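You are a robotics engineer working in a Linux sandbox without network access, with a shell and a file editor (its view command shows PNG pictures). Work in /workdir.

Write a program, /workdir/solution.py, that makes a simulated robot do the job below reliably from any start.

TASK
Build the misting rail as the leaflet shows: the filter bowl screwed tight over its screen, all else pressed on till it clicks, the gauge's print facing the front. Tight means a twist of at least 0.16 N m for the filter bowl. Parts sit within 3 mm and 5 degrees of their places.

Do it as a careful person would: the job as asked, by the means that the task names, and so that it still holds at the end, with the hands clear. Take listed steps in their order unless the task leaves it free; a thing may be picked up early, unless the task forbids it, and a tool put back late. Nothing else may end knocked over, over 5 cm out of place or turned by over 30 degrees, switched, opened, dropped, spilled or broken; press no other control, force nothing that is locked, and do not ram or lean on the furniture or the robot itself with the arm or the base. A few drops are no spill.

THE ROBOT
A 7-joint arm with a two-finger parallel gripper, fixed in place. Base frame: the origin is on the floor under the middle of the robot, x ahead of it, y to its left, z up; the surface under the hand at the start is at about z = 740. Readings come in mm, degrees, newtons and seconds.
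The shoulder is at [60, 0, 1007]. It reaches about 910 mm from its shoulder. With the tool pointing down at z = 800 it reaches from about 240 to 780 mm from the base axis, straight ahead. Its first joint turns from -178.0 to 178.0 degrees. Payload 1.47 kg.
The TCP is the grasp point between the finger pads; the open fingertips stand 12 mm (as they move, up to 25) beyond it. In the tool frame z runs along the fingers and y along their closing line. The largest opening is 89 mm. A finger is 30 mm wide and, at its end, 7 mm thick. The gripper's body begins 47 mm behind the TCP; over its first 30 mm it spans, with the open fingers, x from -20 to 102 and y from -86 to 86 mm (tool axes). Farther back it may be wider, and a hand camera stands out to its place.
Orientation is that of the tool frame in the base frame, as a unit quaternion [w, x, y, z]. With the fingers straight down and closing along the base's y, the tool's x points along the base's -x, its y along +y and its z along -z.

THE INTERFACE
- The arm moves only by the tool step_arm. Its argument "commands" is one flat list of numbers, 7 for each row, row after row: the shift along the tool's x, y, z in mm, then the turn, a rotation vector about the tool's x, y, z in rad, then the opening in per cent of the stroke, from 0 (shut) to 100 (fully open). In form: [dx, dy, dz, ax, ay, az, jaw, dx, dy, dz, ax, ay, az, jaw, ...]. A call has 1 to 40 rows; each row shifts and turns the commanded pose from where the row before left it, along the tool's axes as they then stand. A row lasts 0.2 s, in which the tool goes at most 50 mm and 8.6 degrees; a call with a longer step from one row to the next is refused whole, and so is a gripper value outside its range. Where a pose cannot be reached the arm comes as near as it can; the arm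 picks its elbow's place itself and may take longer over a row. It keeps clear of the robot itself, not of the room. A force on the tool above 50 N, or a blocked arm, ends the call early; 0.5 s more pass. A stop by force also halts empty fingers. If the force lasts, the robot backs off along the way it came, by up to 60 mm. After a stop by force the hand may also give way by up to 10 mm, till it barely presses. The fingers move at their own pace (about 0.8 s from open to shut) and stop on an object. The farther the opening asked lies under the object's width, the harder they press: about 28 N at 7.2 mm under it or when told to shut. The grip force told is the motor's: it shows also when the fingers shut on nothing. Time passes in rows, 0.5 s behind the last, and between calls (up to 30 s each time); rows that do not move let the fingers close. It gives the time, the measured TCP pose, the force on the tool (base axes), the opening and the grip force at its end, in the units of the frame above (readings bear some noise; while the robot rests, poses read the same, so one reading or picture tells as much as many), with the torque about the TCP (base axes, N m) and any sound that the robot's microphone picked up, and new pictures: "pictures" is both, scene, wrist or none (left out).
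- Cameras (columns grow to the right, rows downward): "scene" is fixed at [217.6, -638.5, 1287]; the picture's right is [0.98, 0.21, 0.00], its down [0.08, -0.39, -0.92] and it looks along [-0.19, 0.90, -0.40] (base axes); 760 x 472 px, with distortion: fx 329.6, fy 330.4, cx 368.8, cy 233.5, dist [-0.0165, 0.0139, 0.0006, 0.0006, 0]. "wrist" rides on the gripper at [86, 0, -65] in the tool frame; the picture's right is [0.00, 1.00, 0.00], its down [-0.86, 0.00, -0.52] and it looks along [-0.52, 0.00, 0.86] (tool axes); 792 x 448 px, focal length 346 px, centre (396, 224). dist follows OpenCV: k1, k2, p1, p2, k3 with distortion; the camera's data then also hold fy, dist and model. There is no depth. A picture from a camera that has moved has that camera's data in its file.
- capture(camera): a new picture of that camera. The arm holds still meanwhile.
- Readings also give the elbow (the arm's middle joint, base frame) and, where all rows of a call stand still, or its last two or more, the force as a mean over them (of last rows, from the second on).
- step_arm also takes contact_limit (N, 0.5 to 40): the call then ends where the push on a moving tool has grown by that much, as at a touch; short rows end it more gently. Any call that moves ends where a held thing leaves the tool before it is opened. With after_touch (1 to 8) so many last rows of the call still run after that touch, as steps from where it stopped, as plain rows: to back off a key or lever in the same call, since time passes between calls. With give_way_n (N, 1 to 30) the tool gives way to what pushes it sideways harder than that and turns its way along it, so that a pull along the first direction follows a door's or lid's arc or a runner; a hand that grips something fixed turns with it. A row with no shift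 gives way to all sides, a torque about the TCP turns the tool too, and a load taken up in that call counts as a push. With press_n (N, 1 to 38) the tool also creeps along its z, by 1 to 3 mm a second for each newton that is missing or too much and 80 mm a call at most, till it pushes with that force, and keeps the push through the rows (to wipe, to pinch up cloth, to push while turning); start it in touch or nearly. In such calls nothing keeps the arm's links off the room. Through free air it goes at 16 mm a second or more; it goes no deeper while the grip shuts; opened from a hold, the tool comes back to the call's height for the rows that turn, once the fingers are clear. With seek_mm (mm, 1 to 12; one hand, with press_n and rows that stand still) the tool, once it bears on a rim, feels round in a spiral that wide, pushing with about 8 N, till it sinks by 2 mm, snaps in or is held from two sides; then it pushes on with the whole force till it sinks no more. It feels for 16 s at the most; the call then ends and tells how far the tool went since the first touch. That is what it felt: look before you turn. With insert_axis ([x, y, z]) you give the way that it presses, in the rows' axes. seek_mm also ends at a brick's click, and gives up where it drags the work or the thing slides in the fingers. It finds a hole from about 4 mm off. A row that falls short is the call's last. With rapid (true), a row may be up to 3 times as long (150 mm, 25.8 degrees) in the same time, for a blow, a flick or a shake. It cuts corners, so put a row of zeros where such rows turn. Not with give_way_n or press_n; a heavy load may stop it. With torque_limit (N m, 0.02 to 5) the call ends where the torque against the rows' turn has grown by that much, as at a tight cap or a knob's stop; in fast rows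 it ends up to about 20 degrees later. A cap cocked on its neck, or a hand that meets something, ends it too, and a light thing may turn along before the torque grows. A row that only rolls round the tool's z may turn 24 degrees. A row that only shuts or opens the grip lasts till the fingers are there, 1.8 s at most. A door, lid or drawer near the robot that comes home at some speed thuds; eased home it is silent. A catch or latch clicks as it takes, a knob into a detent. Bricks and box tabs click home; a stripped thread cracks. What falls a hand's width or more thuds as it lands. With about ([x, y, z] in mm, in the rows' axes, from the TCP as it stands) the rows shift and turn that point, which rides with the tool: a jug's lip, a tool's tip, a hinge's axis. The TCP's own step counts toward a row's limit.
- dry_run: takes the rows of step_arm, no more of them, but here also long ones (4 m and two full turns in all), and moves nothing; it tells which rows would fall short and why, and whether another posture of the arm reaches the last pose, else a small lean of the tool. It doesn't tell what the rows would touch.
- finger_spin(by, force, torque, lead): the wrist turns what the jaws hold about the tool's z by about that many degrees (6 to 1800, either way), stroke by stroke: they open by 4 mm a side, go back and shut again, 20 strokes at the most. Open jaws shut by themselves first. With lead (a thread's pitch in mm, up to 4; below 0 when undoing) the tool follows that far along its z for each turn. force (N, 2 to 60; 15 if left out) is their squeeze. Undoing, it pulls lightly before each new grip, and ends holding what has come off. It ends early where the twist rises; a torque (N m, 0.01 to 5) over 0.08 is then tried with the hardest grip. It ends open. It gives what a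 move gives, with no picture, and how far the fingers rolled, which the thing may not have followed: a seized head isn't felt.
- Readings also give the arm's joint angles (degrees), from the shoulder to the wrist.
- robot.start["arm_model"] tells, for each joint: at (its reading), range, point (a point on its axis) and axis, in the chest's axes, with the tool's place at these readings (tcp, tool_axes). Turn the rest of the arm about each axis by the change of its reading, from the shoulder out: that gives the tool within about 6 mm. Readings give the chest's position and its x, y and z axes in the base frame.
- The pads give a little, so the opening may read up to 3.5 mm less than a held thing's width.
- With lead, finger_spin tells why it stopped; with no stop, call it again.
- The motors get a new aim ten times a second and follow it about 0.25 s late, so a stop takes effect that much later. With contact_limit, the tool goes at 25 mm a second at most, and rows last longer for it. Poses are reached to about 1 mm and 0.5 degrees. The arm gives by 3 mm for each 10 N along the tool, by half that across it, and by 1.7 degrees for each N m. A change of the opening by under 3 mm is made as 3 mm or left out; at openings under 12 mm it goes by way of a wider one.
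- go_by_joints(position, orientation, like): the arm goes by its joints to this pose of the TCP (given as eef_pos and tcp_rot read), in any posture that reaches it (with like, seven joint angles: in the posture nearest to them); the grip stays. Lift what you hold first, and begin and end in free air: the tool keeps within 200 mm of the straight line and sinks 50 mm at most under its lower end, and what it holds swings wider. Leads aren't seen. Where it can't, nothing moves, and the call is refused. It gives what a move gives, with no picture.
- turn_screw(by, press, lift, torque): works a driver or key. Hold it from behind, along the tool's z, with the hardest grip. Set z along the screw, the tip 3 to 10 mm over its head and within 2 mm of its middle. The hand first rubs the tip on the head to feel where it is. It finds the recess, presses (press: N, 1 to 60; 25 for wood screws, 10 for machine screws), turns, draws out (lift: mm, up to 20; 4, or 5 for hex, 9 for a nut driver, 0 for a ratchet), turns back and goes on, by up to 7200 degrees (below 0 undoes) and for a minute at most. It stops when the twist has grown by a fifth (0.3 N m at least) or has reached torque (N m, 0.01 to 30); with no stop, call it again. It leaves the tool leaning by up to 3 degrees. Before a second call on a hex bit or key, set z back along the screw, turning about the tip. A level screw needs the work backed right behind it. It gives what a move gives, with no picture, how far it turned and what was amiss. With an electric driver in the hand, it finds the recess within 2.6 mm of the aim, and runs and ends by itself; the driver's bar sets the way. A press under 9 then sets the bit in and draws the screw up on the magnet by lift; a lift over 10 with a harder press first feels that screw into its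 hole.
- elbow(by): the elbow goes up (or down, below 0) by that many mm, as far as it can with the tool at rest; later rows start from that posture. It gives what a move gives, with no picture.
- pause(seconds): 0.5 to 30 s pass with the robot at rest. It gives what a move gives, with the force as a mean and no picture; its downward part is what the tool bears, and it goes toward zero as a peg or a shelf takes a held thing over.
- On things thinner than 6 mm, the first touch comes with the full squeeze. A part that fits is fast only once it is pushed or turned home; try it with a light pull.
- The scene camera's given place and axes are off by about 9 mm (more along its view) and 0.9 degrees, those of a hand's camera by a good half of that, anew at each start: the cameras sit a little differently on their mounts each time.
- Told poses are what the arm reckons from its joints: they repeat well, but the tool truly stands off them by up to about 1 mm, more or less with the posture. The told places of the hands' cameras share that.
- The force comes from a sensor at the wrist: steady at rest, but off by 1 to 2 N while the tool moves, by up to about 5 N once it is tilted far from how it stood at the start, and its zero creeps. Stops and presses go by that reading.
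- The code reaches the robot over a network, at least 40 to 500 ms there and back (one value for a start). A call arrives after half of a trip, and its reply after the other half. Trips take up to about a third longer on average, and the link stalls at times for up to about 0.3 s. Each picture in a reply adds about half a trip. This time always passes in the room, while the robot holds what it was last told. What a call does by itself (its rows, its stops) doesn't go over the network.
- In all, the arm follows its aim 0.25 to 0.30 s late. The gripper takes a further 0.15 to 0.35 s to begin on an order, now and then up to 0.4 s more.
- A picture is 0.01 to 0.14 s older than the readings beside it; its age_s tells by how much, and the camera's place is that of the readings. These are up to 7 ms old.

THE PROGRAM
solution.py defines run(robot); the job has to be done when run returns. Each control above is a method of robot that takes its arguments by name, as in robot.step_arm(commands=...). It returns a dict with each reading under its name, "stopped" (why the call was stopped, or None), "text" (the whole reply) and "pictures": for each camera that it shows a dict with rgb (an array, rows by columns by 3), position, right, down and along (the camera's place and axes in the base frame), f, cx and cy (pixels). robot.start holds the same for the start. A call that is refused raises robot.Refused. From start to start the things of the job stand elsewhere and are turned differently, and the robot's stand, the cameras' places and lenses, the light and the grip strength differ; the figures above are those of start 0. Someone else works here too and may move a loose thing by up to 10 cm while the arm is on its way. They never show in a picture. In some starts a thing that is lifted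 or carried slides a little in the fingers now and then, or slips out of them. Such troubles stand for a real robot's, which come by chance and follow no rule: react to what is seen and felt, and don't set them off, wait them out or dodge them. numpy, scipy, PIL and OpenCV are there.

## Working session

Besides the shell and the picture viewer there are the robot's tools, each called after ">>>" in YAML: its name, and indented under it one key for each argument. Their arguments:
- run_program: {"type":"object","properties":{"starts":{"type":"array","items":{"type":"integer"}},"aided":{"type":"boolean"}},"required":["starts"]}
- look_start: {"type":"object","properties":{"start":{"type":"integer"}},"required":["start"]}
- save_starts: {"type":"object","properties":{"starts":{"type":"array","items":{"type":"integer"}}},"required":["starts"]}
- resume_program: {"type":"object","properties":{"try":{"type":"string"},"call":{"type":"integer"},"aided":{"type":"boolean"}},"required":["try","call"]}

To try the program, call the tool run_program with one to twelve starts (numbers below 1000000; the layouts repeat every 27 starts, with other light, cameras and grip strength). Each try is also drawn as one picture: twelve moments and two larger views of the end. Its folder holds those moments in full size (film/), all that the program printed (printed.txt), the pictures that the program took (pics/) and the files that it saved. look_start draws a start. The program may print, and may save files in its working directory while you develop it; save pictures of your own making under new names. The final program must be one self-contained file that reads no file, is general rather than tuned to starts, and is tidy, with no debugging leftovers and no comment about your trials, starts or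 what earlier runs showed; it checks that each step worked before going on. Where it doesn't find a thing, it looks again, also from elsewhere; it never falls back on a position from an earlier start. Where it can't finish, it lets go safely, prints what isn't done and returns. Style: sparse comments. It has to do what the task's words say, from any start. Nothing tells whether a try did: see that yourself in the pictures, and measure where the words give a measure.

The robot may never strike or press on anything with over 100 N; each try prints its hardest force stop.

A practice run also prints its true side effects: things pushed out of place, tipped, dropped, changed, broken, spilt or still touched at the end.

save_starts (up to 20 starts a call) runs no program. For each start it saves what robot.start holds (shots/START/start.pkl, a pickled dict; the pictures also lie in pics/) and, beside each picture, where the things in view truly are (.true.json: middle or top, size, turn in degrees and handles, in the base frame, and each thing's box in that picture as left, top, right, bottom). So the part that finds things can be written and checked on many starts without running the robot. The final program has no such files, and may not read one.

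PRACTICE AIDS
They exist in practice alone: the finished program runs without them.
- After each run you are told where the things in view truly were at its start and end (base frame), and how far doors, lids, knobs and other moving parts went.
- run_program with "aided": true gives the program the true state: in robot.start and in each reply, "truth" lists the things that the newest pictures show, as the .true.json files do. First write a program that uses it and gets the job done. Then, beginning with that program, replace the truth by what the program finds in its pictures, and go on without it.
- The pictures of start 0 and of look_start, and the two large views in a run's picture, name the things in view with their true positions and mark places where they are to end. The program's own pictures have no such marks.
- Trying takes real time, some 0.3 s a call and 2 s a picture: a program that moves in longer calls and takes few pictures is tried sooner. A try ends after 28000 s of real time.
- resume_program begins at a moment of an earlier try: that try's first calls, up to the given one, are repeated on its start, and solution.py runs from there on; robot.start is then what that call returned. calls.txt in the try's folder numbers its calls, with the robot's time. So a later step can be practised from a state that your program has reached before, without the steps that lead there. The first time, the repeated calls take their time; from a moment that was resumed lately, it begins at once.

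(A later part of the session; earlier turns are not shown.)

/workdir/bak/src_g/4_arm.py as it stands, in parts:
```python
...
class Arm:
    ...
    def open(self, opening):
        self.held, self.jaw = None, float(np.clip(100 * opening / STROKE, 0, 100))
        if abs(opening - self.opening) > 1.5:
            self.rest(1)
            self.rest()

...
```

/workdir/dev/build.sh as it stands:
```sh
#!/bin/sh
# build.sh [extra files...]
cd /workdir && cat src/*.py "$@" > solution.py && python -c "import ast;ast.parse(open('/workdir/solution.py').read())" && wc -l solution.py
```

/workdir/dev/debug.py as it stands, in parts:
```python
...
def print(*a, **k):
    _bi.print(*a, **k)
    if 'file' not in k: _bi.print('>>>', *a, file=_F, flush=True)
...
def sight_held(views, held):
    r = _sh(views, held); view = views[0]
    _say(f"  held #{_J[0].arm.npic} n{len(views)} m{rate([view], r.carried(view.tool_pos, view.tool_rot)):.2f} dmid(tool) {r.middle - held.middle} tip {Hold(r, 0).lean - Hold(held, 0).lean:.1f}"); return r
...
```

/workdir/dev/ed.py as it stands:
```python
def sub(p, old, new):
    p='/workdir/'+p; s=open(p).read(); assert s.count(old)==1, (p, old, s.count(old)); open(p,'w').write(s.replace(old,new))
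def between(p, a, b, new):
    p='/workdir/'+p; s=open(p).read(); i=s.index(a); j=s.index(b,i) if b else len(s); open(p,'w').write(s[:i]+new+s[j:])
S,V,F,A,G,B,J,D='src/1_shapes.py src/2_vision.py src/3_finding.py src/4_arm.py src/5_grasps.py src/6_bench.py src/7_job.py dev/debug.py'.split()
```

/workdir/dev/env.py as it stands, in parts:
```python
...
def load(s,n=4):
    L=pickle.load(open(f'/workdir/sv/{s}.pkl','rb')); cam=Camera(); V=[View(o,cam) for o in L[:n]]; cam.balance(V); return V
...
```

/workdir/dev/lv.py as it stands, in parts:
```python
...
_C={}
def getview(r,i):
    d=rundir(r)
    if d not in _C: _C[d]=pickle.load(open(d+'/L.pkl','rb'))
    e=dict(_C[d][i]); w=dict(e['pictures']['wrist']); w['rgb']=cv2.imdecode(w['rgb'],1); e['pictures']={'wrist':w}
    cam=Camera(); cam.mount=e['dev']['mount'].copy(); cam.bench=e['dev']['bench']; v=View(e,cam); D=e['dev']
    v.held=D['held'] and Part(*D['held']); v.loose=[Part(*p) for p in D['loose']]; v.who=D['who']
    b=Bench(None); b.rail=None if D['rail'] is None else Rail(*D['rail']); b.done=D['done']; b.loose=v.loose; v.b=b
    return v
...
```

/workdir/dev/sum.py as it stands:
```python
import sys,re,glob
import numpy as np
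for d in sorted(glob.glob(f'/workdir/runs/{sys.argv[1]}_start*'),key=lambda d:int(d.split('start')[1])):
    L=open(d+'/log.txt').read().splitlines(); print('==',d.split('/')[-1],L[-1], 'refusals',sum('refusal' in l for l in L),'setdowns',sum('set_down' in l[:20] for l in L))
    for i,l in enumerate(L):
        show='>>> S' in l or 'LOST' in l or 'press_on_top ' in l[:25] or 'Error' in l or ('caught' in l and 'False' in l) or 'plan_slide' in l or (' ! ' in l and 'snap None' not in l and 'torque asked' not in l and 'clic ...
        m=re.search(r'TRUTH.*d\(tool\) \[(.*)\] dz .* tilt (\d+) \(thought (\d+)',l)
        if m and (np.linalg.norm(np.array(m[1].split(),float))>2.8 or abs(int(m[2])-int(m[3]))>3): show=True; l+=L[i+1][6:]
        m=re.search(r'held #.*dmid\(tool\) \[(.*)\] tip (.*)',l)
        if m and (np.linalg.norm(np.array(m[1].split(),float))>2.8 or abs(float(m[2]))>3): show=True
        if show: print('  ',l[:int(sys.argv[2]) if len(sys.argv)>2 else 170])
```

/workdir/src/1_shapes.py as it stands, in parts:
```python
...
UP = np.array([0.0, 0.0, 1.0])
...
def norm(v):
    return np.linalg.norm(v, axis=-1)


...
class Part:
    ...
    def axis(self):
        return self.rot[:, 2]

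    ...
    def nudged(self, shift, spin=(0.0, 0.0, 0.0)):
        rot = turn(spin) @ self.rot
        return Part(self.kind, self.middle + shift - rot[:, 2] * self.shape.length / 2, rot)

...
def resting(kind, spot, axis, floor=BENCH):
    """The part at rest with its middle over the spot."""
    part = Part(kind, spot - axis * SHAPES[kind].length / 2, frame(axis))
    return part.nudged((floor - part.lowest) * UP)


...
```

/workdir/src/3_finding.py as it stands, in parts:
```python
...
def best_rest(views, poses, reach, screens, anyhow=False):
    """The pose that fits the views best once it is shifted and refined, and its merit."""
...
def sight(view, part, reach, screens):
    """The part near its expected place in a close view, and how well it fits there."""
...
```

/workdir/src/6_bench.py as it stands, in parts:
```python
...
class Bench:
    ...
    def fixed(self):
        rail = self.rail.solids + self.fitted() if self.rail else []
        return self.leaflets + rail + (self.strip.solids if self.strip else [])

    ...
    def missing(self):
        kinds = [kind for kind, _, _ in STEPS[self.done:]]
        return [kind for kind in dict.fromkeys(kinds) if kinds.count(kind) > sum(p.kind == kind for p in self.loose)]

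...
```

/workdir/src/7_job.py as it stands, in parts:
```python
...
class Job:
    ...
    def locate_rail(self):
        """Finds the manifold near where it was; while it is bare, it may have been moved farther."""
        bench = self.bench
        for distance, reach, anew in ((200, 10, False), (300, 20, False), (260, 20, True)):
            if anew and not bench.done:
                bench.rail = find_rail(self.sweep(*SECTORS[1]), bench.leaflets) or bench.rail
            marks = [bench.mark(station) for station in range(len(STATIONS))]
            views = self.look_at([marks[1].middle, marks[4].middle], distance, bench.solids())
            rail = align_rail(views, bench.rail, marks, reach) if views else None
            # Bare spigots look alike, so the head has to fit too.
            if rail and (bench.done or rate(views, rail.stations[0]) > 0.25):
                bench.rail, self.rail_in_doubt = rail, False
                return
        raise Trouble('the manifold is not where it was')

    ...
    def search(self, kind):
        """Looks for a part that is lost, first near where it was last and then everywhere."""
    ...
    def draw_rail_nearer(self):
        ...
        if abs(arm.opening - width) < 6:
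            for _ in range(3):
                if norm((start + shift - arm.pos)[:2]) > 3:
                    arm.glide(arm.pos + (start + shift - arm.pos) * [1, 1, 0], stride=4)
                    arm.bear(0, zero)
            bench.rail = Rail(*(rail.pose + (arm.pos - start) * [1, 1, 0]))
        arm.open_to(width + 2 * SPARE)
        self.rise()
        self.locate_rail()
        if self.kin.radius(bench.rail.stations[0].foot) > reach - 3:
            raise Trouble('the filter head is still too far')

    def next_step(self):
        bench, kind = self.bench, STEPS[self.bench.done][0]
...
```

View /workdir/pics/m.png

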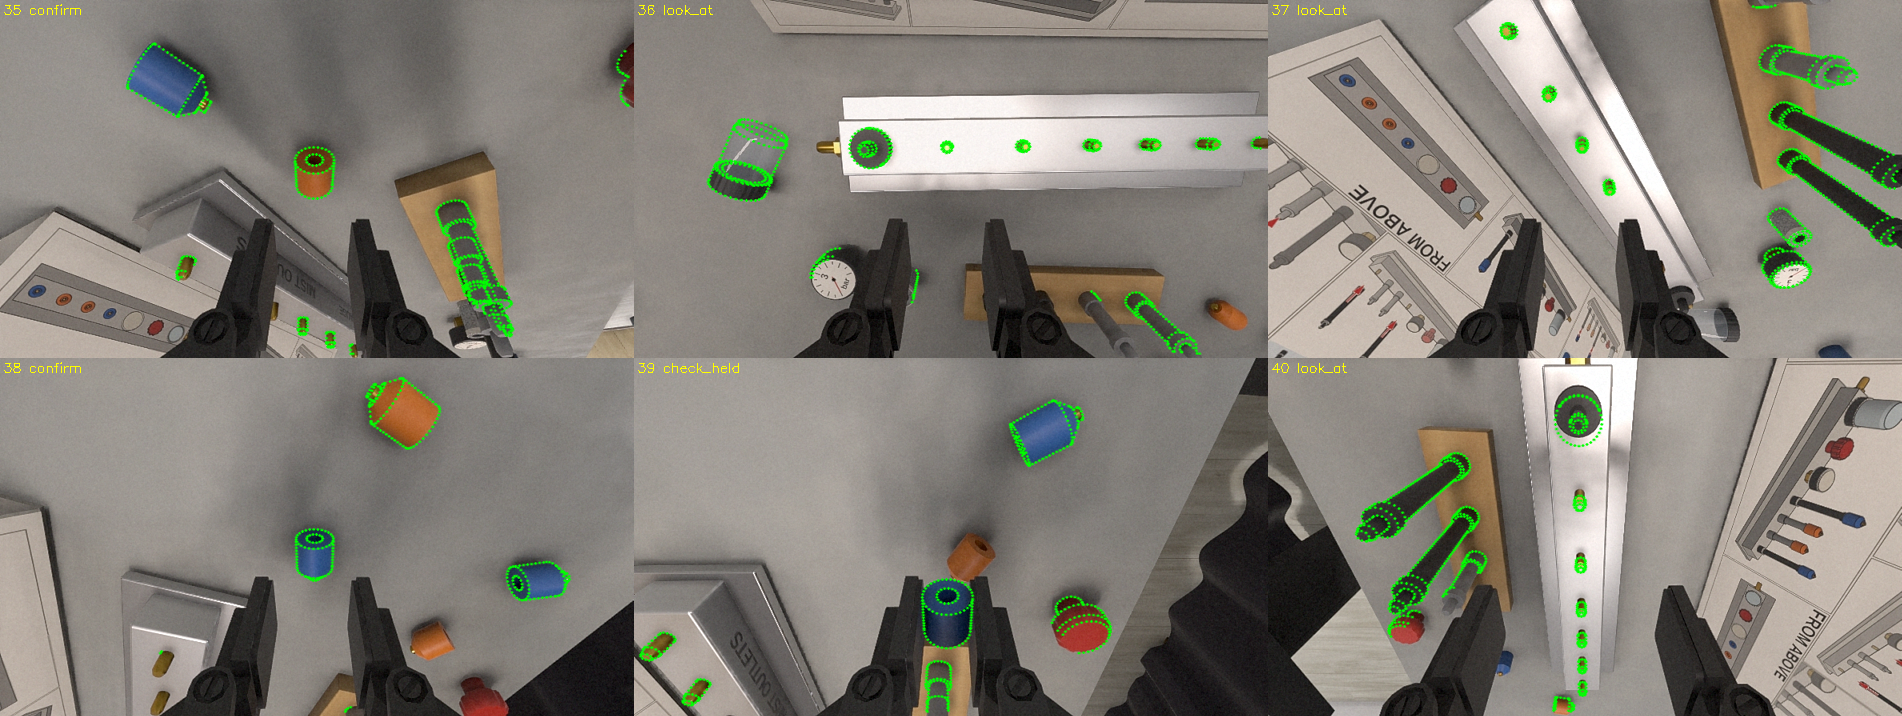

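```bash
cd /workdir && cat > /tmp/e.py <<'EOF'
exec(open('/workdir/dev/ed.py').read())
sub(J, """        bench = self.bench
        self.search(kind)
        parts = [""", """        bench = self.bench
        parts = [""")
sub(J, """            self.locate_rail()
        if bench.done == 0:""", """            self.locate_rail()
        for lost in bench.missing():
            if lost == kind or self.setbacks:
                self.search(lost)
        if bench.done == 0:""")
EOF
python3 /tmp/e.py; cat > dev/t45.py <<'EOF'
exec(open('/workdir/dev/lv.py').read().split("if __name__")[0])
import os
def sight2(view, part, reach, screens):
    likely = sight(view, part, reach, screens)
    other = best_rest([view], [resting(part.kind, part.middle, UP)], reach, screens)
    return likely, other
n=0
for d in sorted(glob.glob('/workdir/runs/07[2346]*')):
    r=os.path.basename(d); L=pickle.load(open(d+'/L.pkl','rb')); _C.clear(); _C[d]=L
    for i,e in enumerate(L):
        if e['dev']['who'][-2]!='confirm': continue
        v=getview(r,i); p=min(v.loose,key=lambda p:norm(p.middle-(v.tool_pos-45*UP)))
        if abs(p.axis[2])>.9: continue
        a,b=sight2(v,p,14,v.b.fixed()); n+=1
        if b[0]>a[0]-.1: print(r,i,p.kind,round(a[0],2),round(b[0],2),flush=True)
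print(n)
EOF
timeout 560 python3 dev/t45.py
```

```text
072_start315 52 blue nozzle 0.0 0.0
072_start320 25 filter bowl 0.25 0.17
073_start325 58 blue nozzle 0.49 0.74
073_start325 59 blue nozzle 0.33 0.64
073_start325 60 blue nozzle 0.48 0.72
073_start325 61 blue nozzle 0.51 0.76
073_start325 62 blue nozzle 0.5 0.8
074_start331 24 filter bowl 0.0 0.0
076_start346 78 blue nozzle 0.45 0.78
076_start346 79 blue nozzle 0.54 0.83
076_start346 80 blue nozzle 0.57 0.82
076_start346 81 blue nozzle 0.55 0.84
076_start346 82 blue nozzle 0.53 0.8
202
```

```bash
cd /workdir && cat > /tmp/e.py <<'EOF'
exec(open('/workdir/dev/ed.py').read())
between(F, "def sight(view, part, reach, screens):", "def sight_held(", '''def sight(view, part, reach, screens):
    """The part near its expected place in a close view, and how well it fits there."""
    def turned(spins, *others):
        return best_rest([view], [*(part.nudged(0.0, spin * UP) for spin in spins), *others], reach, screens)

    if abs(part.axis[2]) > 0.9:
        overturned = [part.nudged(0.0, 180 * part.rot[:, 0])] if 'bowl' in part.kind else []
        return turned([0], *overturned)
    likely = turned((0, -12, 12, -25, 25, 180, 168, 192))
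    other = turned(range(0, 360, 15), resting(part.kind, part.middle, UP))
    return other if other[0] > max(likely[0] + 0.07, 0.36) else likely


''')
EOF
python3 /tmp/e.py; cat > dev/t45.py <<'EOF'
exec(open('/workdir/dev/lv.py').read().split("if __name__")[0])
for r,I in (('073_start325',range(58,63)),('076_start346',(35,38,78,79,80,81,82))):
    for i in I:
        v=getview(r,i); p=min(v.loose,key=lambda p:norm(p.middle-(v.tool_pos-45*UP)))
        m,q=sight(v,p,14,v.b.fixed()); print(r,i,round(m,2),q.foot,q.axis)
EOF
python3 dev/t45.py; grep -n "def nudged" -A8 src/1_shapes.py;  grep -n "^def turn(" -A4 src/1_shapes.py; dev/build.sh dev/debug.py
```

```text
073_start325 58 0.74 [439.39 458.39 740.  ] [0. 0. 1.]
073_start325 59 0.64 [438.69 457.92 740.  ] [0. 0. 1.]
073_start325 60 0.72 [439.37 458.23 740.  ] [0. 0. 1.]
073_start325 61 0.76 [437.66 457.18 740.  ] [0. 0. 1.]
073_start325 62 0.8 [439.36 458.38 740.  ] [0. 0. 1.]
076_start346 35 0.76 [586.69 166.37 750.  ] [0.51 0.86 0.  ]
076_start346 38 0.79 [620.84  91.71 750.  ] [-0.33  0.94  0.  ]
076_start346 78 0.78 [535.59 124.91 740.  ] [0. 0. 1.]
076_start346 79 0.83 [535.32 124.06 740.  ] [0. 0. 1.]
076_start346 80 0.82 [535.36 124.92 740.  ] [0. 0. 1.]
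076_start346 81 0.84 [535.37 124.19 740.  ] [0. 0. 1.]
076_start346 82 0.8 [535.42 124.66 740.  ] [0. 0. 1.]
209:    def nudged(self, shift, spin=(0.0, 0.0, 0.0)):
210-        rot = turn(spin) @ self.rot
211-        return Part(self.kind, self.middle + shift - rot[:, 2] * self.shape.length / 2, rot)
212-
213-    def distance(self, points):
214-        offset = points - self.foot
215-        z = offset @ self.axis
216-        out = np.sqrt(np.maximum((offset * offset).sum(-1) - z * z, 0))
217-        return np.min([np.maximum(out - r, np.maximum(low - z, z - high))
52:def turn(vector):
53-    return Rotation.from_rotvec(vector, degrees=True).as_matrix()
54-
55-
56-def turn_between(a, b):
2378 solution.py
```

>>> run_program:
  starts: [348,349,350,351,352,353,354]

```text
start 348: the program ran to its end; ended at 932 s after 532 calls; force stops 0; side effects: none; picture: runs/077_start348/film.png
truly, at the start (base frame, mm): mist manifold middle [658.0, 203.0, 768.0], turned -82.0 degrees; filter screen middle [479.0, 519.0, 757.0], turned -118.0 degrees; filter bowl middle [637.0, 546.0, 767.0], turned -112.0 degrees; valve wheel middle [598.0, 458.0, 753.0], turned -121.0 degrees; pressure gauge middle [512.0, 355.0, 755.0], turned -60.0 degrees; long riser middle [500.0, 257.0, 808.0], turned -85.0 degrees; blue nozzle middle [442.0, 151.0, 750.0], turned 176.0 degrees; short riser middle [511.0, 125.0, 788.0], turned -85.0 degrees; orange nozzle middle [488.0, 12.0, 750.0], turned -42.0 degrees; short riser middle [507.0, 169.0, 788.0], turned -85.0 degrees; orange nozzle middle [545.0, 63.0, 750.0], turned -132.0 degrees; long riser middle [503.0, 213.0, 808.0], turned -85.0 degrees; blue nozzle middle [756.0, 210.0, 750.0], turned -136.0 degrees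; peg strip middle [505.0, 191.0, 753.0], turned -85.0 degrees
truly, at the end (base frame, mm): mist manifold middle [658.0, 203.0, 768.0], turned -82.0 degrees; filter screen middle [638.0, 333.0, 801.0], turned -142.0 degrees; filter bowl middle [639.0, 334.0, 804.0], turned -113.0 degrees; valve wheel middle [647.0, 279.0, 789.0], turned -103.0 degrees; pressure gauge middle [655.0, 225.0, 791.0], turned -82.0 degrees; long riser middle [681.0, 51.0, 830.0], turned -107.0 degrees; blue nozzle middle [662.0, 175.0, 885.0], turned 131.0 degrees; short riser middle [668.0, 134.0, 810.0], turned -86.0 degrees; orange nozzle middle [674.0, 92.0, 845.0], turned -81.0 degrees; short riser middle [674.0, 92.0, 810.0], turned -108.0 degrees; orange nozzle middle [668.0, 134.0, 845.0], turned 103.0 degrees; long riser middle [662.0, 175.0, 830.0], turned -98.0 degrees; blue nozzle middle [681.0, 51.0, 885.0], turned -126.0 degrees
The misting rail is built.

start 349: the program ran to its end; ended at 1080 s after 597 calls; force stops 0; side effects: none; picture: runs/077_start349/film.png
truly, at the start (base frame, mm): mist manifold middle [709.0, 222.0, 768.0], turned -89.0 degrees; filter screen middle [513.0, 459.0, 757.0], turned -38.0 degrees; filter bowl middle [598.0, 408.0, 759.0], turned -129.0 degrees; valve wheel middle [456.0, 314.0, 753.0], turned 29.0 degrees; pressure gauge middle [515.0, 383.0, 755.0], turned -146.0 degrees; long riser middle [535.0, 148.0, 808.0], turned -91.0 degrees; blue nozzle middle [601.0, 228.0, 750.0], turned -98.0 degrees; short riser middle [531.0, 16.0, 788.0], turned -91.0 degrees; orange nozzle middle [458.0, 147.0, 750.0], turned 59.0 degrees; short riser middle [532.0, 60.0, 788.0], turned -91.0 degrees; orange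 nozzle middle [510.0, -94.0, 750.0], turned -32.0 degrees; long riser middle [534.0, 104.0, 808.0], turned -91.0 degrees; blue nozzle middle [457.0, -2.0, 750.0], turned -85.0 degrees; peg strip middle [533.0, 82.0, 753.0], turned -91.0 degrees
truly, at the end (base frame, mm): mist manifold middle [679.0, 198.0, 768.0], turned -89.0 degrees; filter screen middle [675.0, 329.0, 801.0], turned -56.0 degrees; filter bowl middle [676.0, 330.0, 804.0], turned -151.0 degrees; valve wheel middle [677.0, 275.0, 789.0], turned -11.0 degrees; pressure gauge middle [678.0, 220.0, 791.0], turned -89.0 degrees; long riser middle [682.0, 44.0, 830.0], turned 72.0 degrees; blue nozzle middle [682.0, 44.0, 885.0], turned 163.0 degrees; short riser middle [680.0, 128.0, 810.0], turned -80.0 degrees; orange nozzle middle [681.0, 86.0, 845.0], turned -89.0 degrees; short riser middle [681.0, 86.0, 810.0], turned -110.0 degrees; orange nozzle middle [680.0, 128.0, 845.0], turned 178.0 degrees; long riser middle [679.0, 170.0, 830.0], turned -90.0 degrees; blue nozzle middle [679.0, 170.0, 885.0], turned -169.0 degrees
Setback: the long riser left the fingers.
The misting rail is built.

start 350: the program ran to its end; ended at 939 s after 503 calls; force stops 0; side effects: none; picture: runs/077_start350/film.png
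truly, at the start (base frame, mm): mist manifold middle [702.0, 55.0, 768.0], turned 94.0 degrees; filter screen middle [573.0, 524.0, 757.0], turned -111.0 degrees; filter bowl middle [662.0, 483.0, 767.0], turned -79.0 degrees; valve wheel middle [560.0, 439.0, 753.0], turned 90.0 degrees; pressure gauge middle [589.0, 303.0, 755.0], turned 19.0 degrees; long riser middle [514.0, 264.0, 808.0], turned -92.0 degrees; blue nozzle middle [511.0, -99.0, 750.0], turned 55.0 degrees; short riser middle [509.0, 132.0, 788.0], turned -92.0 degrees; orange nozzle middle [579.0, -16.0, 750.0], turned -96.0 degrees; short riser middle [511.0, 176.0, 788.0], turned -92.0 degrees; orange nozzle middle [473.0, 73.0, 750.0], turned 9.0 degrees; long riser middle [512.0, 220.0, 808.0], turned -92.0 degrees; blue nozzle middle [606.0, 44.0, 750.0], turned 86.0 degrees; peg strip middle [512.0, 198.0, 753.0], turned -92.0 degrees
truly, at the end (base frame, mm): mist manifold middle [701.0, 55.0, 768.0], turned 94.0 degrees; filter screen middle [710.0, -77.0, 801.0], turned -175.0 degrees; filter bowl middle [710.0, -77.0, 804.0], turned -2.0 degrees; valve wheel middle [707.0, -22.0, 789.0], turned 13.0 degrees; pressure gauge middle [703.0, 33.0, 791.0], turned 94.0 degrees; long riser middle [691.0, 208.0, 830.0], turned -106.0 degrees; blue nozzle middle [700.0, 83.0, 885.0], turned -176.0 degrees; short riser middle [697.0, 125.0, 810.0], turned -97.0 degrees; orange nozzle middle [697.0, 125.0, 845.0], turned -176.0 degrees; short riser middle [694.0, 167.0, 810.0], turned -118.0 degrees; orange nozzle middle [694.0, 167.0, 845.0], turned -176.0 degrees; long riser middle [700.0, 83.0, 830.0], turned -106.0 degrees; blue nozzle middle [691.0, 208.0, 885.0], turned 114.0 degrees
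The misting rail is built.

start 351: the program ran to its end; ended at 979 s after 526 calls; force stops 0; side effects: none; picture: runs/077_start351/film.png
truly, at the start (base frame, mm): mist manifold middle [560.0, 332.0, 768.0], turned -37.0 degrees; filter screen middle [288.0, 344.0, 757.0], turned -18.0 degrees; filter bowl middle [469.0, 578.0, 759.0], turned 60.0 degrees; valve wheel middle [285.0, 566.0, 753.0], turned -153.0 degrees; pressure gauge middle [387.0, 263.0, 755.0], turned 53.0 degrees; long riser middle [489.0, 235.0, 808.0], turned -74.0 degrees; blue nozzle middle [619.0, 71.0, 750.0], turned 152.0 degrees; short riser middle [525.0, 108.0, 788.0], turned -74.0 degrees; orange nozzle middle [659.0, 23.0, 750.0], turned 17.0 degrees; short riser middle [513.0, 151.0, 788.0], turned -74.0 degrees; orange nozzle middle [837.0, 147.0, 750.0], turned 123.0 degrees; long riser middle [501.0, 193.0, 808.0], turned -74.0 degrees; blue nozzle middle [557.0, -14.0, 750.0], turned -85.0 degrees; peg strip middle [507.0, 172.0, 753.0], turned -74.0 degrees
truly, at the end (base frame, mm): mist manifold middle [560.0, 332.0, 768.0], turned -37.0 degrees; filter screen middle [453.0, 410.0, 801.0], turned -24.0 degrees; filter bowl middle [454.0, 410.0, 804.0], turned -125.0 degrees; valve wheel middle [498.0, 377.0, 789.0], turned -150.0 degrees; pressure gauge middle [542.0, 345.0, 791.0], turned -37.0 degrees; long riser middle [684.0, 240.0, 830.0], turned -93.0 degrees; blue nozzle middle [582.0, 315.0, 885.0], turned -146.0 degrees; short riser middle [616.0, 290.0, 810.0], turned -75.0 degrees; orange nozzle middle [616.0, 290.0, 845.0], turned -146.0 degrees; short riser middle [650.0, 265.0, 810.0], turned -82.0 degrees; orange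 nozzle middle [650.0, 265.0, 845.0], turned -87.0 degrees; long riser middle [582.0, 315.0, 830.0], turned -70.0 degrees; blue nozzle middle [684.0, 240.0, 885.0], turned -142.0 degrees
The misting rail is built.

start 352: the program ran to its end; ended at 1090 s after 519 calls; force stops 0; side effects: none; picture: runs/077_start352/film.png
truly, at the start (base frame, mm): mist manifold middle [617.0, 322.0, 768.0], turned -109.0 degrees; filter screen middle [493.0, 547.0, 757.0], turned -119.0 degrees; filter bowl middle [689.0, 584.0, 767.0], turned -68.0 degrees; valve wheel middle [461.0, 608.0, 753.0], turned 117.0 degrees; pressure gauge middle [420.0, 382.0, 755.0], turned -50.0 degrees; long riser middle [478.0, 307.0, 808.0], turned -94.0 degrees; blue nozzle middle [409.0, -14.0, 750.0], turned -22.0 degrees; short riser middle [469.0, 175.0, 788.0], turned -94.0 degrees; orange nozzle middle [471.0, 67.0, 750.0], turned -71.0 degrees; short riser middle [472.0, 219.0, 788.0], turned -94.0 degrees; orange nozzle middle [632.0, 102.0, 750.0], turned 35.0 degrees; long riser middle [475.0, 263.0, 808.0], turned -94.0 degrees; blue nozzle middle [394.0, 210.0, 750.0], turned 177.0 degrees; pale slat middle [623.0, -295.0, 747.0], turned 1.0 degrees
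truly, at the end (base frame, mm): mist manifold middle [590.0, 278.0, 768.0], turned -108.0 degrees; filter screen middle [630.0, 403.0, 801.0], turned -133.0 degrees; filter bowl middle [631.0, 404.0, 804.0], turned -165.0 degrees; valve wheel middle [614.0, 351.0, 789.0], turned 99.0 degrees; pressure gauge middle [597.0, 299.0, 791.0], turned -108.0 degrees; long riser middle [582.0, 251.0, 830.0], turned -101.0 degrees; blue nozzle middle [544.0, 131.0, 885.0], turned -68.0 degrees; short riser middle [569.0, 211.0, 810.0], turned -90.0 degrees; orange nozzle middle [556.0, 171.0, 845.0], turned -110.0 degrees; short riser middle [556.0, 171.0, 810.0], turned -101.0 degrees; orange nozzle middle [569.0, 211.0, 845.0], turned 152.0 degrees; long riser middle [544.0, 131.0, 830.0], turned -112.0 degrees; blue nozzle middle [582.0, 251.0, 885.0], turned 123.0 degrees; peg strip middle [473.0, 241.0, 753.0], turned -94.0 degrees
The misting rail is built.

start 353: the program ran to its end; ended at 1040 s after 529 calls; force stops 0; side effects: none; picture: runs/077_start353/film.png
truly, at the start (base frame, mm): mist manifold middle [301.0, 501.0, 768.0], turned -171.0 degrees; filter screen middle [-11.0, 559.0, 757.0], turned -84.0 degrees; filter bowl middle [68.0, 569.0, 759.0], turned 10.0 degrees; valve wheel middle [-10.0, 621.0, 753.0], turned -34.0 degrees; pressure gauge middle [132.0, 314.0, 755.0], turned 46.0 degrees; long riser middle [321.0, 385.0, 808.0], turned -25.0 degrees; blue nozzle middle [525.0, 478.0, 750.0], turned -87.0 degrees; short riser middle [441.0, 329.0, 788.0], turned -25.0 degrees; orange nozzle middle [580.0, 399.0, 750.0], turned -64.0 degrees; short riser middle [401.0, 347.0, 788.0], turned -25.0 degrees; orange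 nozzle middle [587.0, 343.0, 750.0], turned -2.0 degrees; long riser middle [361.0, 366.0, 808.0], turned -25.0 degrees; blue nozzle middle [521.0, 295.0, 750.0], turned -18.0 degrees; pink seedling pot middle [-175.0, 478.0, 787.0], turned 81.0 degrees; blue seedling pot middle [-160.0, 378.0, 787.0], turned 99.0 degrees; yellow seedling pot middle [-175.0, 578.0, 787.0], turned 90.0 degrees
truly, at the end (base frame, mm): mist manifold middle [301.0, 501.0, 768.0], turned -171.0 degrees; filter screen middle [431.0, 521.0, 801.0], turned -125.0 degrees; filter bowl middle [432.0, 521.0, 804.0], turned -115.0 degrees; valve wheel middle [377.0, 513.0, 789.0], turned -86.0 degrees; pressure gauge middle [323.0, 504.0, 791.0], turned -171.0 degrees; long riser middle [149.0, 477.0, 830.0], turned 4.0 degrees; blue nozzle middle [149.0, 477.0, 885.0], turned 159.0 degrees; short riser middle [232.0, 490.0, 810.0], turned 5.0 degrees; orange nozzle middle [232.0, 490.0, 845.0], turned -83.0 degrees; orange nozzle middle [191.0, 484.0, 845.0], turned -171.0 degrees; long riser middle [274.0, 496.0, 830.0], turned -7.0 degrees; blue nozzle middle [274.0, 496.0, 885.0], turned -20.0 degrees; blue seedling pot middle [-160.0, 378.0, 787.0], turned 99.0 degrees
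The misting rail is built.

start 354: the program ran to its end; ended at 933 s after 524 calls; force stops 0; side effects: none; picture: runs/077_start354/film.png
truly, at the start (base frame, mm): mist manifold middle [195.0, 619.0, 768.0], turned -179.0 degrees; filter screen middle [-84.0, 602.0, 757.0], turned -46.0 degrees; filter bowl middle [27.0, 459.0, 767.0], turned 33.0 degrees; valve wheel middle [84.0, 534.0, 753.0], turned -83.0 degrees; pressure gauge middle [-1.0, 526.0, 755.0], turned 97.0 degrees; long riser middle [136.0, 453.0, 808.0], turned -10.0 degrees; blue nozzle middle [429.0, 493.0, 750.0], turned 97.0 degrees; short riser middle [266.0, 432.0, 788.0], turned -10.0 degrees; orange nozzle middle [349.0, 480.0, 750.0], turned 90.0 degrees; short riser middle [223.0, 439.0, 788.0], turned -10.0 degrees; orange nozzle middle [370.0, 407.0, 750.0], turned -78.0 degrees; long riser middle [179.0, 446.0, 808.0], turned -10.0 degrees; blue nozzle middle [272.0, 532.0, 750.0], turned 64.0 degrees; blue seedling pot middle [-210.0, 428.0, 787.0], turned 99.0 degrees; pink seedling pot middle [-225.0, 528.0, 787.0], turned 81.0 degrees; sight cap middle [-310.0, 388.0, 765.0], turned 0.0 degrees
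truly, at the end (base frame, mm): mist manifold middle [195.0, 619.0, 768.0], turned -179.0 degrees; filter screen middle [326.0, 620.0, 801.0], turned -74.0 degrees; filter bowl middle [327.0, 620.0, 804.0], turned 14.0 degrees; valve wheel middle [272.0, 620.0, 789.0], turned -42.0 degrees; pressure gauge middle [217.0, 619.0, 791.0], turned -179.0 degrees; long riser middle [41.0, 617.0, 830.0], turned 0.0 degrees; blue nozzle middle [167.0, 618.0, 885.0], turned -99.0 degrees; orange nozzle middle [83.0, 617.0, 845.0], turned -123.0 degrees; short riser middle [83.0, 617.0, 810.0], turned -8.0 degrees; orange nozzle middle [125.0, 618.0, 845.0], turned -88.0 degrees; long riser middle [167.0, 618.0, 830.0], turned -10.0 degrees; blue nozzle middle [41.0, 617.0, 885.0], turned -129.0 degrees
The misting rail is built.
```

```bash
cd /workdir && python3 dev/sum.py 077 | cut -c1-160
```

```text
== 077_start348 [932] END done 12 cpu 69 refusals 2 setdowns 2
== 077_start349 [1080] END done 12 cpu 86 refusals 3 setdowns 2
   [97] plan_slide (696.00) -> ([-30. -35.   0.] () .)  
   [597]    ! None the held thing left the tool; the commanded pose is now the measured one
   [597]   LOST long riser from [535.2 149.  906.8] at [629.2 165.7 923.9] ['run', 'build', 'next_step', 'fit', 'carry', 'travel', 'swing'] ipper_width: 0.0 | g
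   >>> Setback: the long riser left the fingers.
== 077_start350 [938] END done 12 cpu 61 refusals 1 setdowns 1
== 077_start351 [979] END done 12 cpu 85 refusals 1 setdowns 3
== 077_start352 [1090] END done 12 cpu 66 refusals 2 setdowns 1
   [115] plan_slide (696.00) -> ([-25. -55.   0.] () .)  
== 077_start353 [1040] END done 12 cpu 80 refusals 3 setdowns 1
== 077_start354 [933] END done 12 cpu 65 refusals 1 setdowns 2
```

>>> run_program:
  starts: [355,356,357,358,359,360,361]

```text
start 355: the program ran to its end; ended at 1051 s after 496 calls; force stops 0; side effects: none; picture: runs/078_start355/film.png
truly, at the start (base frame, mm): mist manifold middle [469.0, 287.0, 768.0], turned 134.0 degrees; filter screen middle [227.0, 351.0, 757.0], turned -110.0 degrees; filter bowl middle [433.0, 543.0, 767.0], turned -83.0 degrees; valve wheel middle [250.0, 547.0, 753.0], turned 166.0 degrees; pressure gauge middle [223.0, 271.0, 755.0], turned -104.0 degrees; long riser middle [362.0, 196.0, 808.0], turned -29.0 degrees; blue nozzle middle [617.0, 276.0, 750.0], turned -27.0 degrees; short riser middle [477.0, 131.0, 788.0], turned -29.0 degrees; orange nozzle middle [594.0, 52.0, 750.0], turned -14.0 degrees; short riser middle [438.0, 153.0, 788.0], turned -29.0 degrees; orange nozzle middle [332.0, 139.0, 750.0], turned -16.0 degrees; long riser middle [400.0, 175.0, 808.0], turned -29.0 degrees; blue nozzle middle [539.0, 85.0, 750.0], turned -153.0 degrees; blue seedling pot middle [83.0, 522.0, 787.0], turned 54.0 degrees; pink seedling pot middle [144.0, 603.0, 787.0], turned 36.0 degrees; yellow seedling pot middle [214.0, 674.0, 787.0], turned 45.0 degrees
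truly, at the end (base frame, mm): mist manifold middle [468.0, 287.0, 768.0], turned 134.0 degrees; filter screen middle [560.0, 192.0, 801.0], turned -156.0 degrees; filter bowl middle [561.0, 192.0, 804.0], turned -101.0 degrees; valve wheel middle [522.0, 232.0, 789.0], turned 79.0 degrees; pressure gauge middle [484.0, 271.0, 791.0], turned 134.0 degrees; long riser middle [449.0, 307.0, 830.0], turned -25.0 degrees; blue nozzle middle [361.0, 397.0, 885.0], turned 144.0 degrees; short riser middle [419.0, 337.0, 810.0], turned -4.0 degrees; orange nozzle middle [419.0, 337.0, 845.0], turned -136.0 degrees; short riser middle [390.0, 367.0, 810.0], turned -45.0 degrees; orange nozzle middle [390.0, 367.0, 845.0], turned 135.0 degrees; long riser middle [361.0, 397.0, 830.0], turned -4.0 degrees; blue nozzle middle [449.0, 307.0, 885.0], turned -47.0 degrees
Setback: the filter bowl is not where it was seen.
The misting rail is built.

start 356: the program ran to its end; ended at 1119 s after 563 calls; force stops 0; side effects: none; picture: runs/078_start356/film.png
truly, at the start (base frame, mm): mist manifold middle [724.0, 224.0, 768.0], turned 90.0 degrees; filter screen middle [688.0, 568.0, 757.0], turned -126.0 degrees; filter bowl middle [662.0, 472.0, 759.0], turned 44.0 degrees; valve wheel middle [519.0, 428.0, 753.0], turned -18.0 degrees; pressure gauge middle [586.0, 357.0, 755.0], turned 36.0 degrees; long riser middle [525.0, 269.0, 808.0], turned -104.0 degrees; blue nozzle middle [616.0, 264.0, 750.0], turned -83.0 degrees; short riser middle [492.0, 141.0, 788.0], turned -104.0 degrees; orange nozzle middle [553.0, 19.0, 750.0], turned 113.0 degrees; short riser middle [503.0, 183.0, 788.0], turned -104.0 degrees; orange nozzle middle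 [620.0, 195.0, 750.0], turned 22.0 degrees; long riser middle [514.0, 226.0, 808.0], turned -104.0 degrees; blue nozzle middle [438.0, 12.0, 750.0], turned -14.0 degrees; peg strip middle [509.0, 205.0, 753.0], turned -104.0 degrees
truly, at the end (base frame, mm): mist manifold middle [723.0, 224.0, 768.0], turned 90.0 degrees; filter screen middle [722.0, 92.0, 801.0], turned -147.0 degrees; filter bowl middle [722.0, 92.0, 804.0], turned -78.0 degrees; valve wheel middle [723.0, 147.0, 789.0], turned -29.0 degrees; pressure gauge middle [723.0, 202.0, 791.0], turned 90.0 degrees; long riser middle [723.0, 252.0, 830.0], turned -4.0 degrees; blue nozzle middle [723.0, 252.0, 885.0], turned -160.0 degrees; short riser middle [724.0, 294.0, 810.0], turned -14.0 degrees; short riser middle [724.0, 336.0, 810.0], turned -83.0 degrees; orange nozzle middle [724.0, 294.0, 845.0], turned 157.0 degrees; blue nozzle middle [724.0, 377.0, 885.0], turned -160.0 degrees
The misting rail is built.

start 357: the program ran to its end; ended at 1091 s after 584 calls; force stops 0; side effects: none; picture: runs/078_start357/film.png
truly, at the start (base frame, mm): mist manifold middle [659.0, 234.0, 768.0], turned -93.0 degrees; filter screen middle [568.0, 485.0, 757.0], turned -139.0 degrees; filter bowl middle [658.0, 497.0, 759.0], turned 10.0 degrees; valve wheel middle [550.0, 160.0, 753.0], turned -105.0 degrees; pressure gauge middle [492.0, 424.0, 755.0], turned -136.0 degrees; long riser middle [458.0, 281.0, 808.0], turned -90.0 degrees; blue nozzle middle [573.0, -16.0, 750.0], turned 76.0 degrees; short riser middle [458.0, 149.0, 788.0], turned -90.0 degrees; orange nozzle middle [525.0, 73.0, 750.0], turned 60.0 degrees; short riser middle [458.0, 193.0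, 788.0], turned -90.0 degrees; orange nozzle middle [437.0, -43.0, 750.0], turned -174.0 degrees; long riser middle [458.0, 237.0, 808.0], turned -90.0 degrees; blue nozzle middle [478.0, 58.0, 750.0], turned 155.0 degrees; peg strip middle [458.0, 215.0, 753.0], turned -90.0 degrees
truly, at the end (base frame, mm): mist manifold middle [650.0, 229.0, 768.0], turned -93.0 degrees; filter screen middle [657.0, 360.0, 801.0], turned -152.0 degrees; filter bowl middle [658.0, 361.0, 804.0], turned -52.0 degrees; valve wheel middle [655.0, 306.0, 789.0], turned -57.0 degrees; pressure gauge middle [652.0, 251.0, 791.0], turned -93.0 degrees; long riser middle [642.0, 75.0, 830.0], turned -112.0 degrees; blue nozzle middle [649.0, 201.0, 885.0], turned 140.0 degrees; short riser middle [647.0, 159.0, 810.0], turned -94.0 degrees; orange nozzle middle [644.0, 117.0, 845.0], turned -93.0 degrees; short riser middle [644.0, 117.0, 810.0], turned -113.0 degrees; orange nozzle middle [647.0, 159.0, 845.0], turned -174.0 degrees; long riser middle [649.0, 201.0, 830.0], turned -103.0 degrees; blue nozzle middle [642.0, 75.0, 885.0], turned 29.0 degrees
Setback: the blue nozzle left the fingers.
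The misting rail is built.

start 358: the program ran to its end; ended at 1129 s after 580 calls; force stops 0; side effects: none; picture: runs/078_start358/film.png
truly, at the start (base frame, mm): mist manifold middle [707.0, 145.0, 768.0], turned 87.0 degrees; filter screen middle [539.0, 467.0, 757.0], turned 24.0 degrees; filter bowl middle [724.0, 391.0, 759.0], turned 137.0 degrees; valve wheel middle [607.0, 248.0, 753.0], turned -103.0 degrees; pressure gauge middle [482.0, 376.0, 755.0], turned 90.0 degrees; long riser middle [478.0, 286.0, 808.0], turned -97.0 degrees; blue nozzle middle [566.0, 151.0, 750.0], turned 101.0 degrees; short riser middle [463.0, 155.0, 788.0], turned -97.0 degrees; orange nozzle middle [492.0, -22.0, 750.0], turned -45.0 degrees; short riser middle [468.0, 199.0, 788.0], turned -97.0 degrees; orange nozzle middle [535.0, 91.0, 750.0], turned 24.0 degrees; long riser middle [473.0, 242.0, 808.0], turned -97.0 degrees; blue nozzle middle [549.0, -68.0, 750.0], turned -137.0 degrees
truly, at the end (base frame, mm): mist manifold middle [707.0, 145.0, 768.0], turned 87.0 degrees; filter screen middle [700.0, 13.0, 801.0], turned -2.0 degrees; filter bowl middle [701.0, 13.0, 804.0], turned 117.0 degrees; valve wheel middle [703.0, 68.0, 789.0], turned -104.0 degrees; pressure gauge middle [706.0, 123.0, 791.0], turned 87.0 degrees; long riser middle [714.0, 299.0, 830.0], turned -108.0 degrees; blue nozzle middle [714.0, 299.0, 885.0], turned -152.0 degrees; short riser middle [710.0, 215.0, 810.0], turned -100.0 degrees; orange nozzle middle [710.0, 215.0, 845.0], turned -172.0 degrees; short riser middle [712.0, 257.0, 810.0], turned -79.0 degrees; orange nozzle middle [712.0, 257.0, 845.0], turned 171.0 degrees; long riser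 middle [708.0, 173.0, 830.0], turned -108.0 degrees; blue nozzle middle [708.0, 173.0, 885.0], turned 179.0 degrees
The misting rail is built.

start 359: the program ran to its end; ended at 954 s after 549 calls; force stops 0; side effects: none; picture: runs/078_start359/film.png
truly, at the start (base frame, mm): mist manifold middle [271.0, 536.0, 768.0], turned 177.0 degrees; filter screen middle [-46.0, 526.0, 757.0], turned -94.0 degrees; filter bowl middle [-9.0, 656.0, 759.0], turned 101.0 degrees; valve wheel middle [87.0, 637.0, 753.0], turned 78.0 degrees; pressure gauge middle [-12.0, 388.0, 755.0], turned 14.0 degrees; long riser middle [179.0, 371.0, 808.0], turned -4.0 degrees; blue nozzle middle [482.0, 433.0, 750.0], turned -97.0 degrees; short riser middle [311.0, 362.0, 788.0], turned -4.0 degrees; orange nozzle middle [524.0, 617.0, 750.0], turned -156.0 degrees; short riser middle [267.0, 365.0, 788.0], turned -4.0 degrees; orange nozzle middle [469.0, 374.0, 750.0], turned 78.0 degrees; long riser middle [223.0, 368.0, 808.0], turned -4.0 degrees; blue nozzle middle [544.0, 478.0, 750.0], turned -108.0 degrees
truly, at the end (base frame, mm): mist manifold middle [271.0, 536.0, 768.0], turned 176.0 degrees; filter screen middle [402.0, 527.0, 801.0], turned -138.0 degrees; filter bowl middle [403.0, 527.0, 804.0], turned -128.0 degrees; valve wheel middle [348.0, 531.0, 789.0], turned 45.0 degrees; pressure gauge middle [293.0, 534.0, 791.0], turned 177.0 degrees; long riser middle [118.0, 545.0, 830.0], turned 12.0 degrees; blue nozzle middle [243.0, 538.0, 885.0], turned -97.0 degrees; short riser middle [201.0, 540.0, 810.0], turned 13.0 degrees; orange nozzle middle [159.0, 543.0, 845.0], turned 142.0 degrees; short riser middle [159.0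, 543.0, 810.0], turned -18.0 degrees; orange nozzle middle [201.0, 540.0, 845.0], turned -103.0 degrees; long riser middle [243.0, 537.0, 830.0], turned 2.0 degrees; blue nozzle middle [118.0, 545.0, 885.0], turned -176.0 degrees; peg strip middle [245.0, 366.0, 753.0], turned -4.0 degrees
The misting rail is built.

start 360: the program ran to its end; ended at 1131 s after 576 calls; force stops 0; side effects: none; picture: runs/078_start360/film.png
truly, at the start (base frame, mm): mist manifold middle [719.0, 123.0, 768.0], turned 116.0 degrees; filter screen middle [559.0, 482.0, 757.0], turned -60.0 degrees; filter bowl middle [775.0, 439.0, 759.0], turned -172.0 degrees; valve wheel middle [700.0, 507.0, 753.0], turned -13.0 degrees; pressure gauge middle [645.0, 378.0, 755.0], turned 58.0 degrees; long riser middle [530.0, 282.0, 808.0], turned -84.0 degrees; blue nozzle middle [495.0, -42.0, 750.0], turned -141.0 degrees; short riser middle [544.0, 151.0, 788.0], turned -84.0 degrees; orange nozzle middle [571.0, -48.0, 750.0], turned -15.0 degrees; short riser middle [540.0, 195.0, 788.0], turned -84.0 degrees; orange nozzle middle [629.0, -132.0, 750.0], turned -161.0 degrees; long riser middle [535.0, 238.0, 808.0], turned -84.0 degrees; blue nozzle middle [509.0, -96.0, 750.0], turned -120.0 degrees; peg strip middle [537.0, 217.0, 753.0], turned -84.0 degrees
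truly, at the end (base frame, mm): mist manifold middle [697.0, 123.0, 768.0], turned 115.0 degrees; filter screen middle [753.0, 3.0, 801.0], turned -121.0 degrees; filter bowl middle [754.0, 3.0, 804.0], turned -45.0 degrees; valve wheel middle [730.0, 53.0, 789.0], turned -118.0 degrees; pressure gauge middle [707.0, 103.0, 791.0], turned 116.0 degrees; long riser middle [631.0, 262.0, 830.0], turned -88.0 degrees; blue nozzle middle [686.0, 148.0, 885.0], turned -149.0 degrees; short riser middle [667.0, 186.0, 810.0], turned -89.0 degrees; orange nozzle middle [667.0, 186.0, 845.0], turned -165.0 degrees; short riser middle [649.0, 224.0, 810.0], turned -98.0 degrees; orange nozzle middle [649.0, 224.0, 845.0], turned 115.0 degrees; long riser middle [685.0, 148.0, 830.0], turned -98.0 degrees; blue nozzle middle [631.0, 262.0, 885.0], turned -155.0 degrees
Setback: the filter bowl is not where it was seen.
The misting rail is built.

start 361: the program ran to its end; ended at 1091 s after 611 calls; force stops 0; side effects: none; picture: runs/078_start361/film.png
truly, at the start (base frame, mm): mist manifold middle [757.0, 119.0, 768.0], turned -79.0 degrees; filter screen middle [577.0, 408.0, 757.0], turned 154.0 degrees; filter bowl middle [732.0, 355.0, 759.0], turned 28.0 degrees; valve wheel middle [639.0, 342.0, 753.0], turned 73.0 degrees; pressure gauge middle [588.0, 270.0, 755.0], turned 31.0 degrees; long riser middle [611.0, 117.0, 808.0], turned -87.0 degrees; blue nozzle middle [860.0, -111.0, 750.0], turned 179.0 degrees; short riser middle [617.0, -15.0, 788.0], turned -87.0 degrees; orange nozzle middle [629.0, -116.0, 750.0], turned -148.0 degrees; short riser middle [615.0, 29.0, 788.0], turned -87.0 degrees; orange nozzle middle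 [540.0, -25.0, 750.0], turned -44.0 degrees; long riser middle [613.0, 73.0, 808.0], turned -87.0 degrees; blue nozzle middle [711.0, -100.0, 750.0], turned 35.0 degrees; peg strip middle [614.0, 51.0, 753.0], turned -87.0 degrees
truly, at the end (base frame, mm): mist manifold middle [706.0, 122.0, 768.0], turned -79.0 degrees; filter screen middle [679.0, 252.0, 801.0], turned 135.0 degrees; filter bowl middle [680.0, 251.0, 804.0], turned -146.0 degrees; valve wheel middle [691.0, 198.0, 789.0], turned 34.0 degrees; pressure gauge middle [702.0, 144.0, 791.0], turned -80.0 degrees; long riser middle [736.0, -29.0, 830.0], turned -107.0 degrees; blue nozzle middle [736.0, -29.0, 885.0], turned -109.0 degrees; short riser middle [720.0, 53.0, 810.0], turned -76.0 degrees; orange nozzle middle [720.0, 53.0, 845.0], turned -168.0 degrees; short riser middle [728.0, 12.0, 810.0], turned -117.0 degrees; orange nozzle middle [728.0, 12.0, 845.0], turned -170.0 degrees; long riser middle [712.0, 95.0, 830.0], turned -87.0 degrees; blue nozzle middle [712.0, 95.0, 885.0], turned 170.0 degrees
Setback: the blue nozzle is not where it was seen.
The misting rail is built.
```

View /workdir/runs/078_start356/film.png

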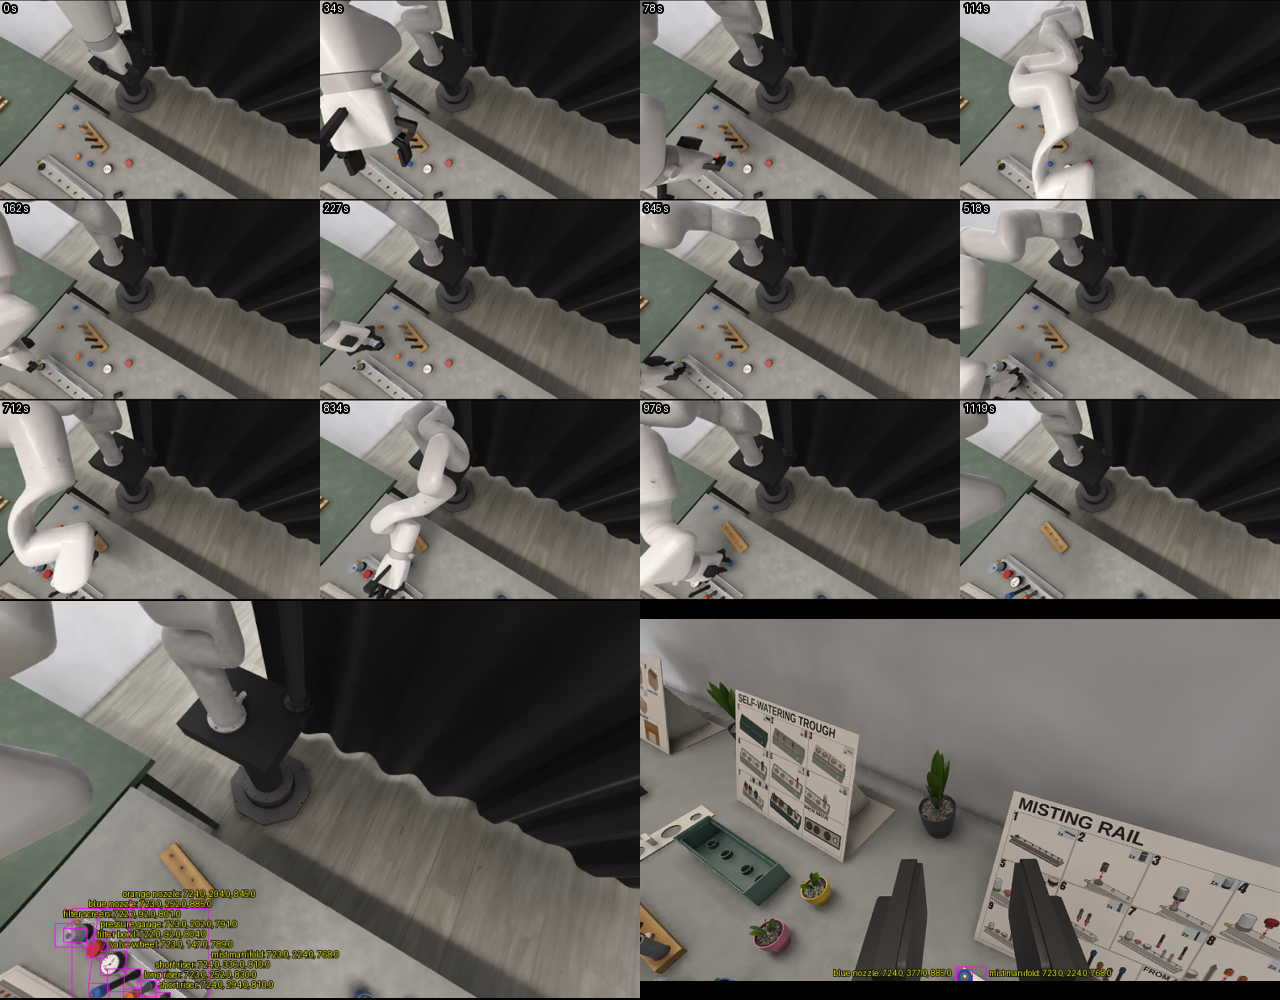

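```bash
cd /workdir && python3 dev/sum.py 078 | cut -c1-160; ls runs/078_start356 runs/078_start356/film
```

```text
== 078_start355 [1051] END done 12 cpu 68 refusals 1 setdowns 0
   >>> Setback: the filter bowl is not where it was seen.
== 078_start356 [1119] END done 12 cpu 72 refusals 2 setdowns 3
== 078_start357 [1091] END done 12 cpu 75 refusals 3 setdowns 2
   [101] plan_slide (696.00) -> ([-10. -10.   0.] () .)  
   [912]    ! None stopped in row 7: the held thing left the tool; the commanded pose is now the measured one
   [912]   LOST blue nozzle from [510.1  92.6 830.5] at [540.6 122.7 851.9] ['travel', 'swing', '_g', 'glide', 'send', '_c', 'call'] , -20.5, 0.8, -84.3] | elbo
   >>> Setback: the blue nozzle left the fingers.
== 078_start358 [1129] END done 12 cpu 75 refusals 1 setdowns 2
   [294]   held #40 n1 m0.44 dmid(tool) [-2.9 -0.1 -3.5] tip -11.7
   [298]   held #41 n2 m0.43 dmid(tool) [-3.2  0.  -3.5] tip -11.9
   [1002]   held #71 n1 m0.68 dmid(tool) [-1.3  0.8 -1.1] tip -3.3
== 078_start359 [954] END done 12 cpu 61 refusals 2 setdowns 3
== 078_start360 [1130] END done 12 cpu 77 refusals 2 setdowns 2
   [104] plan_slide (696.00) -> ([-25.   5.   0.] () .)  
   >>> Setback: the filter bowl is not where it was seen.
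== 078_start361 [1091] END done 12 cpu 76 refusals 4 setdowns 2
   [99] plan_slide (696.00) -> ([-55.  10.   0.] () .)  
   >>> Setback: the blue nozzle is not where it was seen.
   [981]   held #64 n1 m0.64 dmid(tool) [-0.8 -0.3  0.2] tip -3.9
runs/078_start356:
L.pkl
calls.txt
film
film.png
log.txt
pics
printed.txt
solution.py

runs/078_start356/film:
00_0s.png
01_34s.png
02_78s.png
03_114s.png
04_162s.png
05_227s.png
06_345s.png
07_518s.png
08_712s.png
09_834s.png
10_976s.png
11_1119s.png
```

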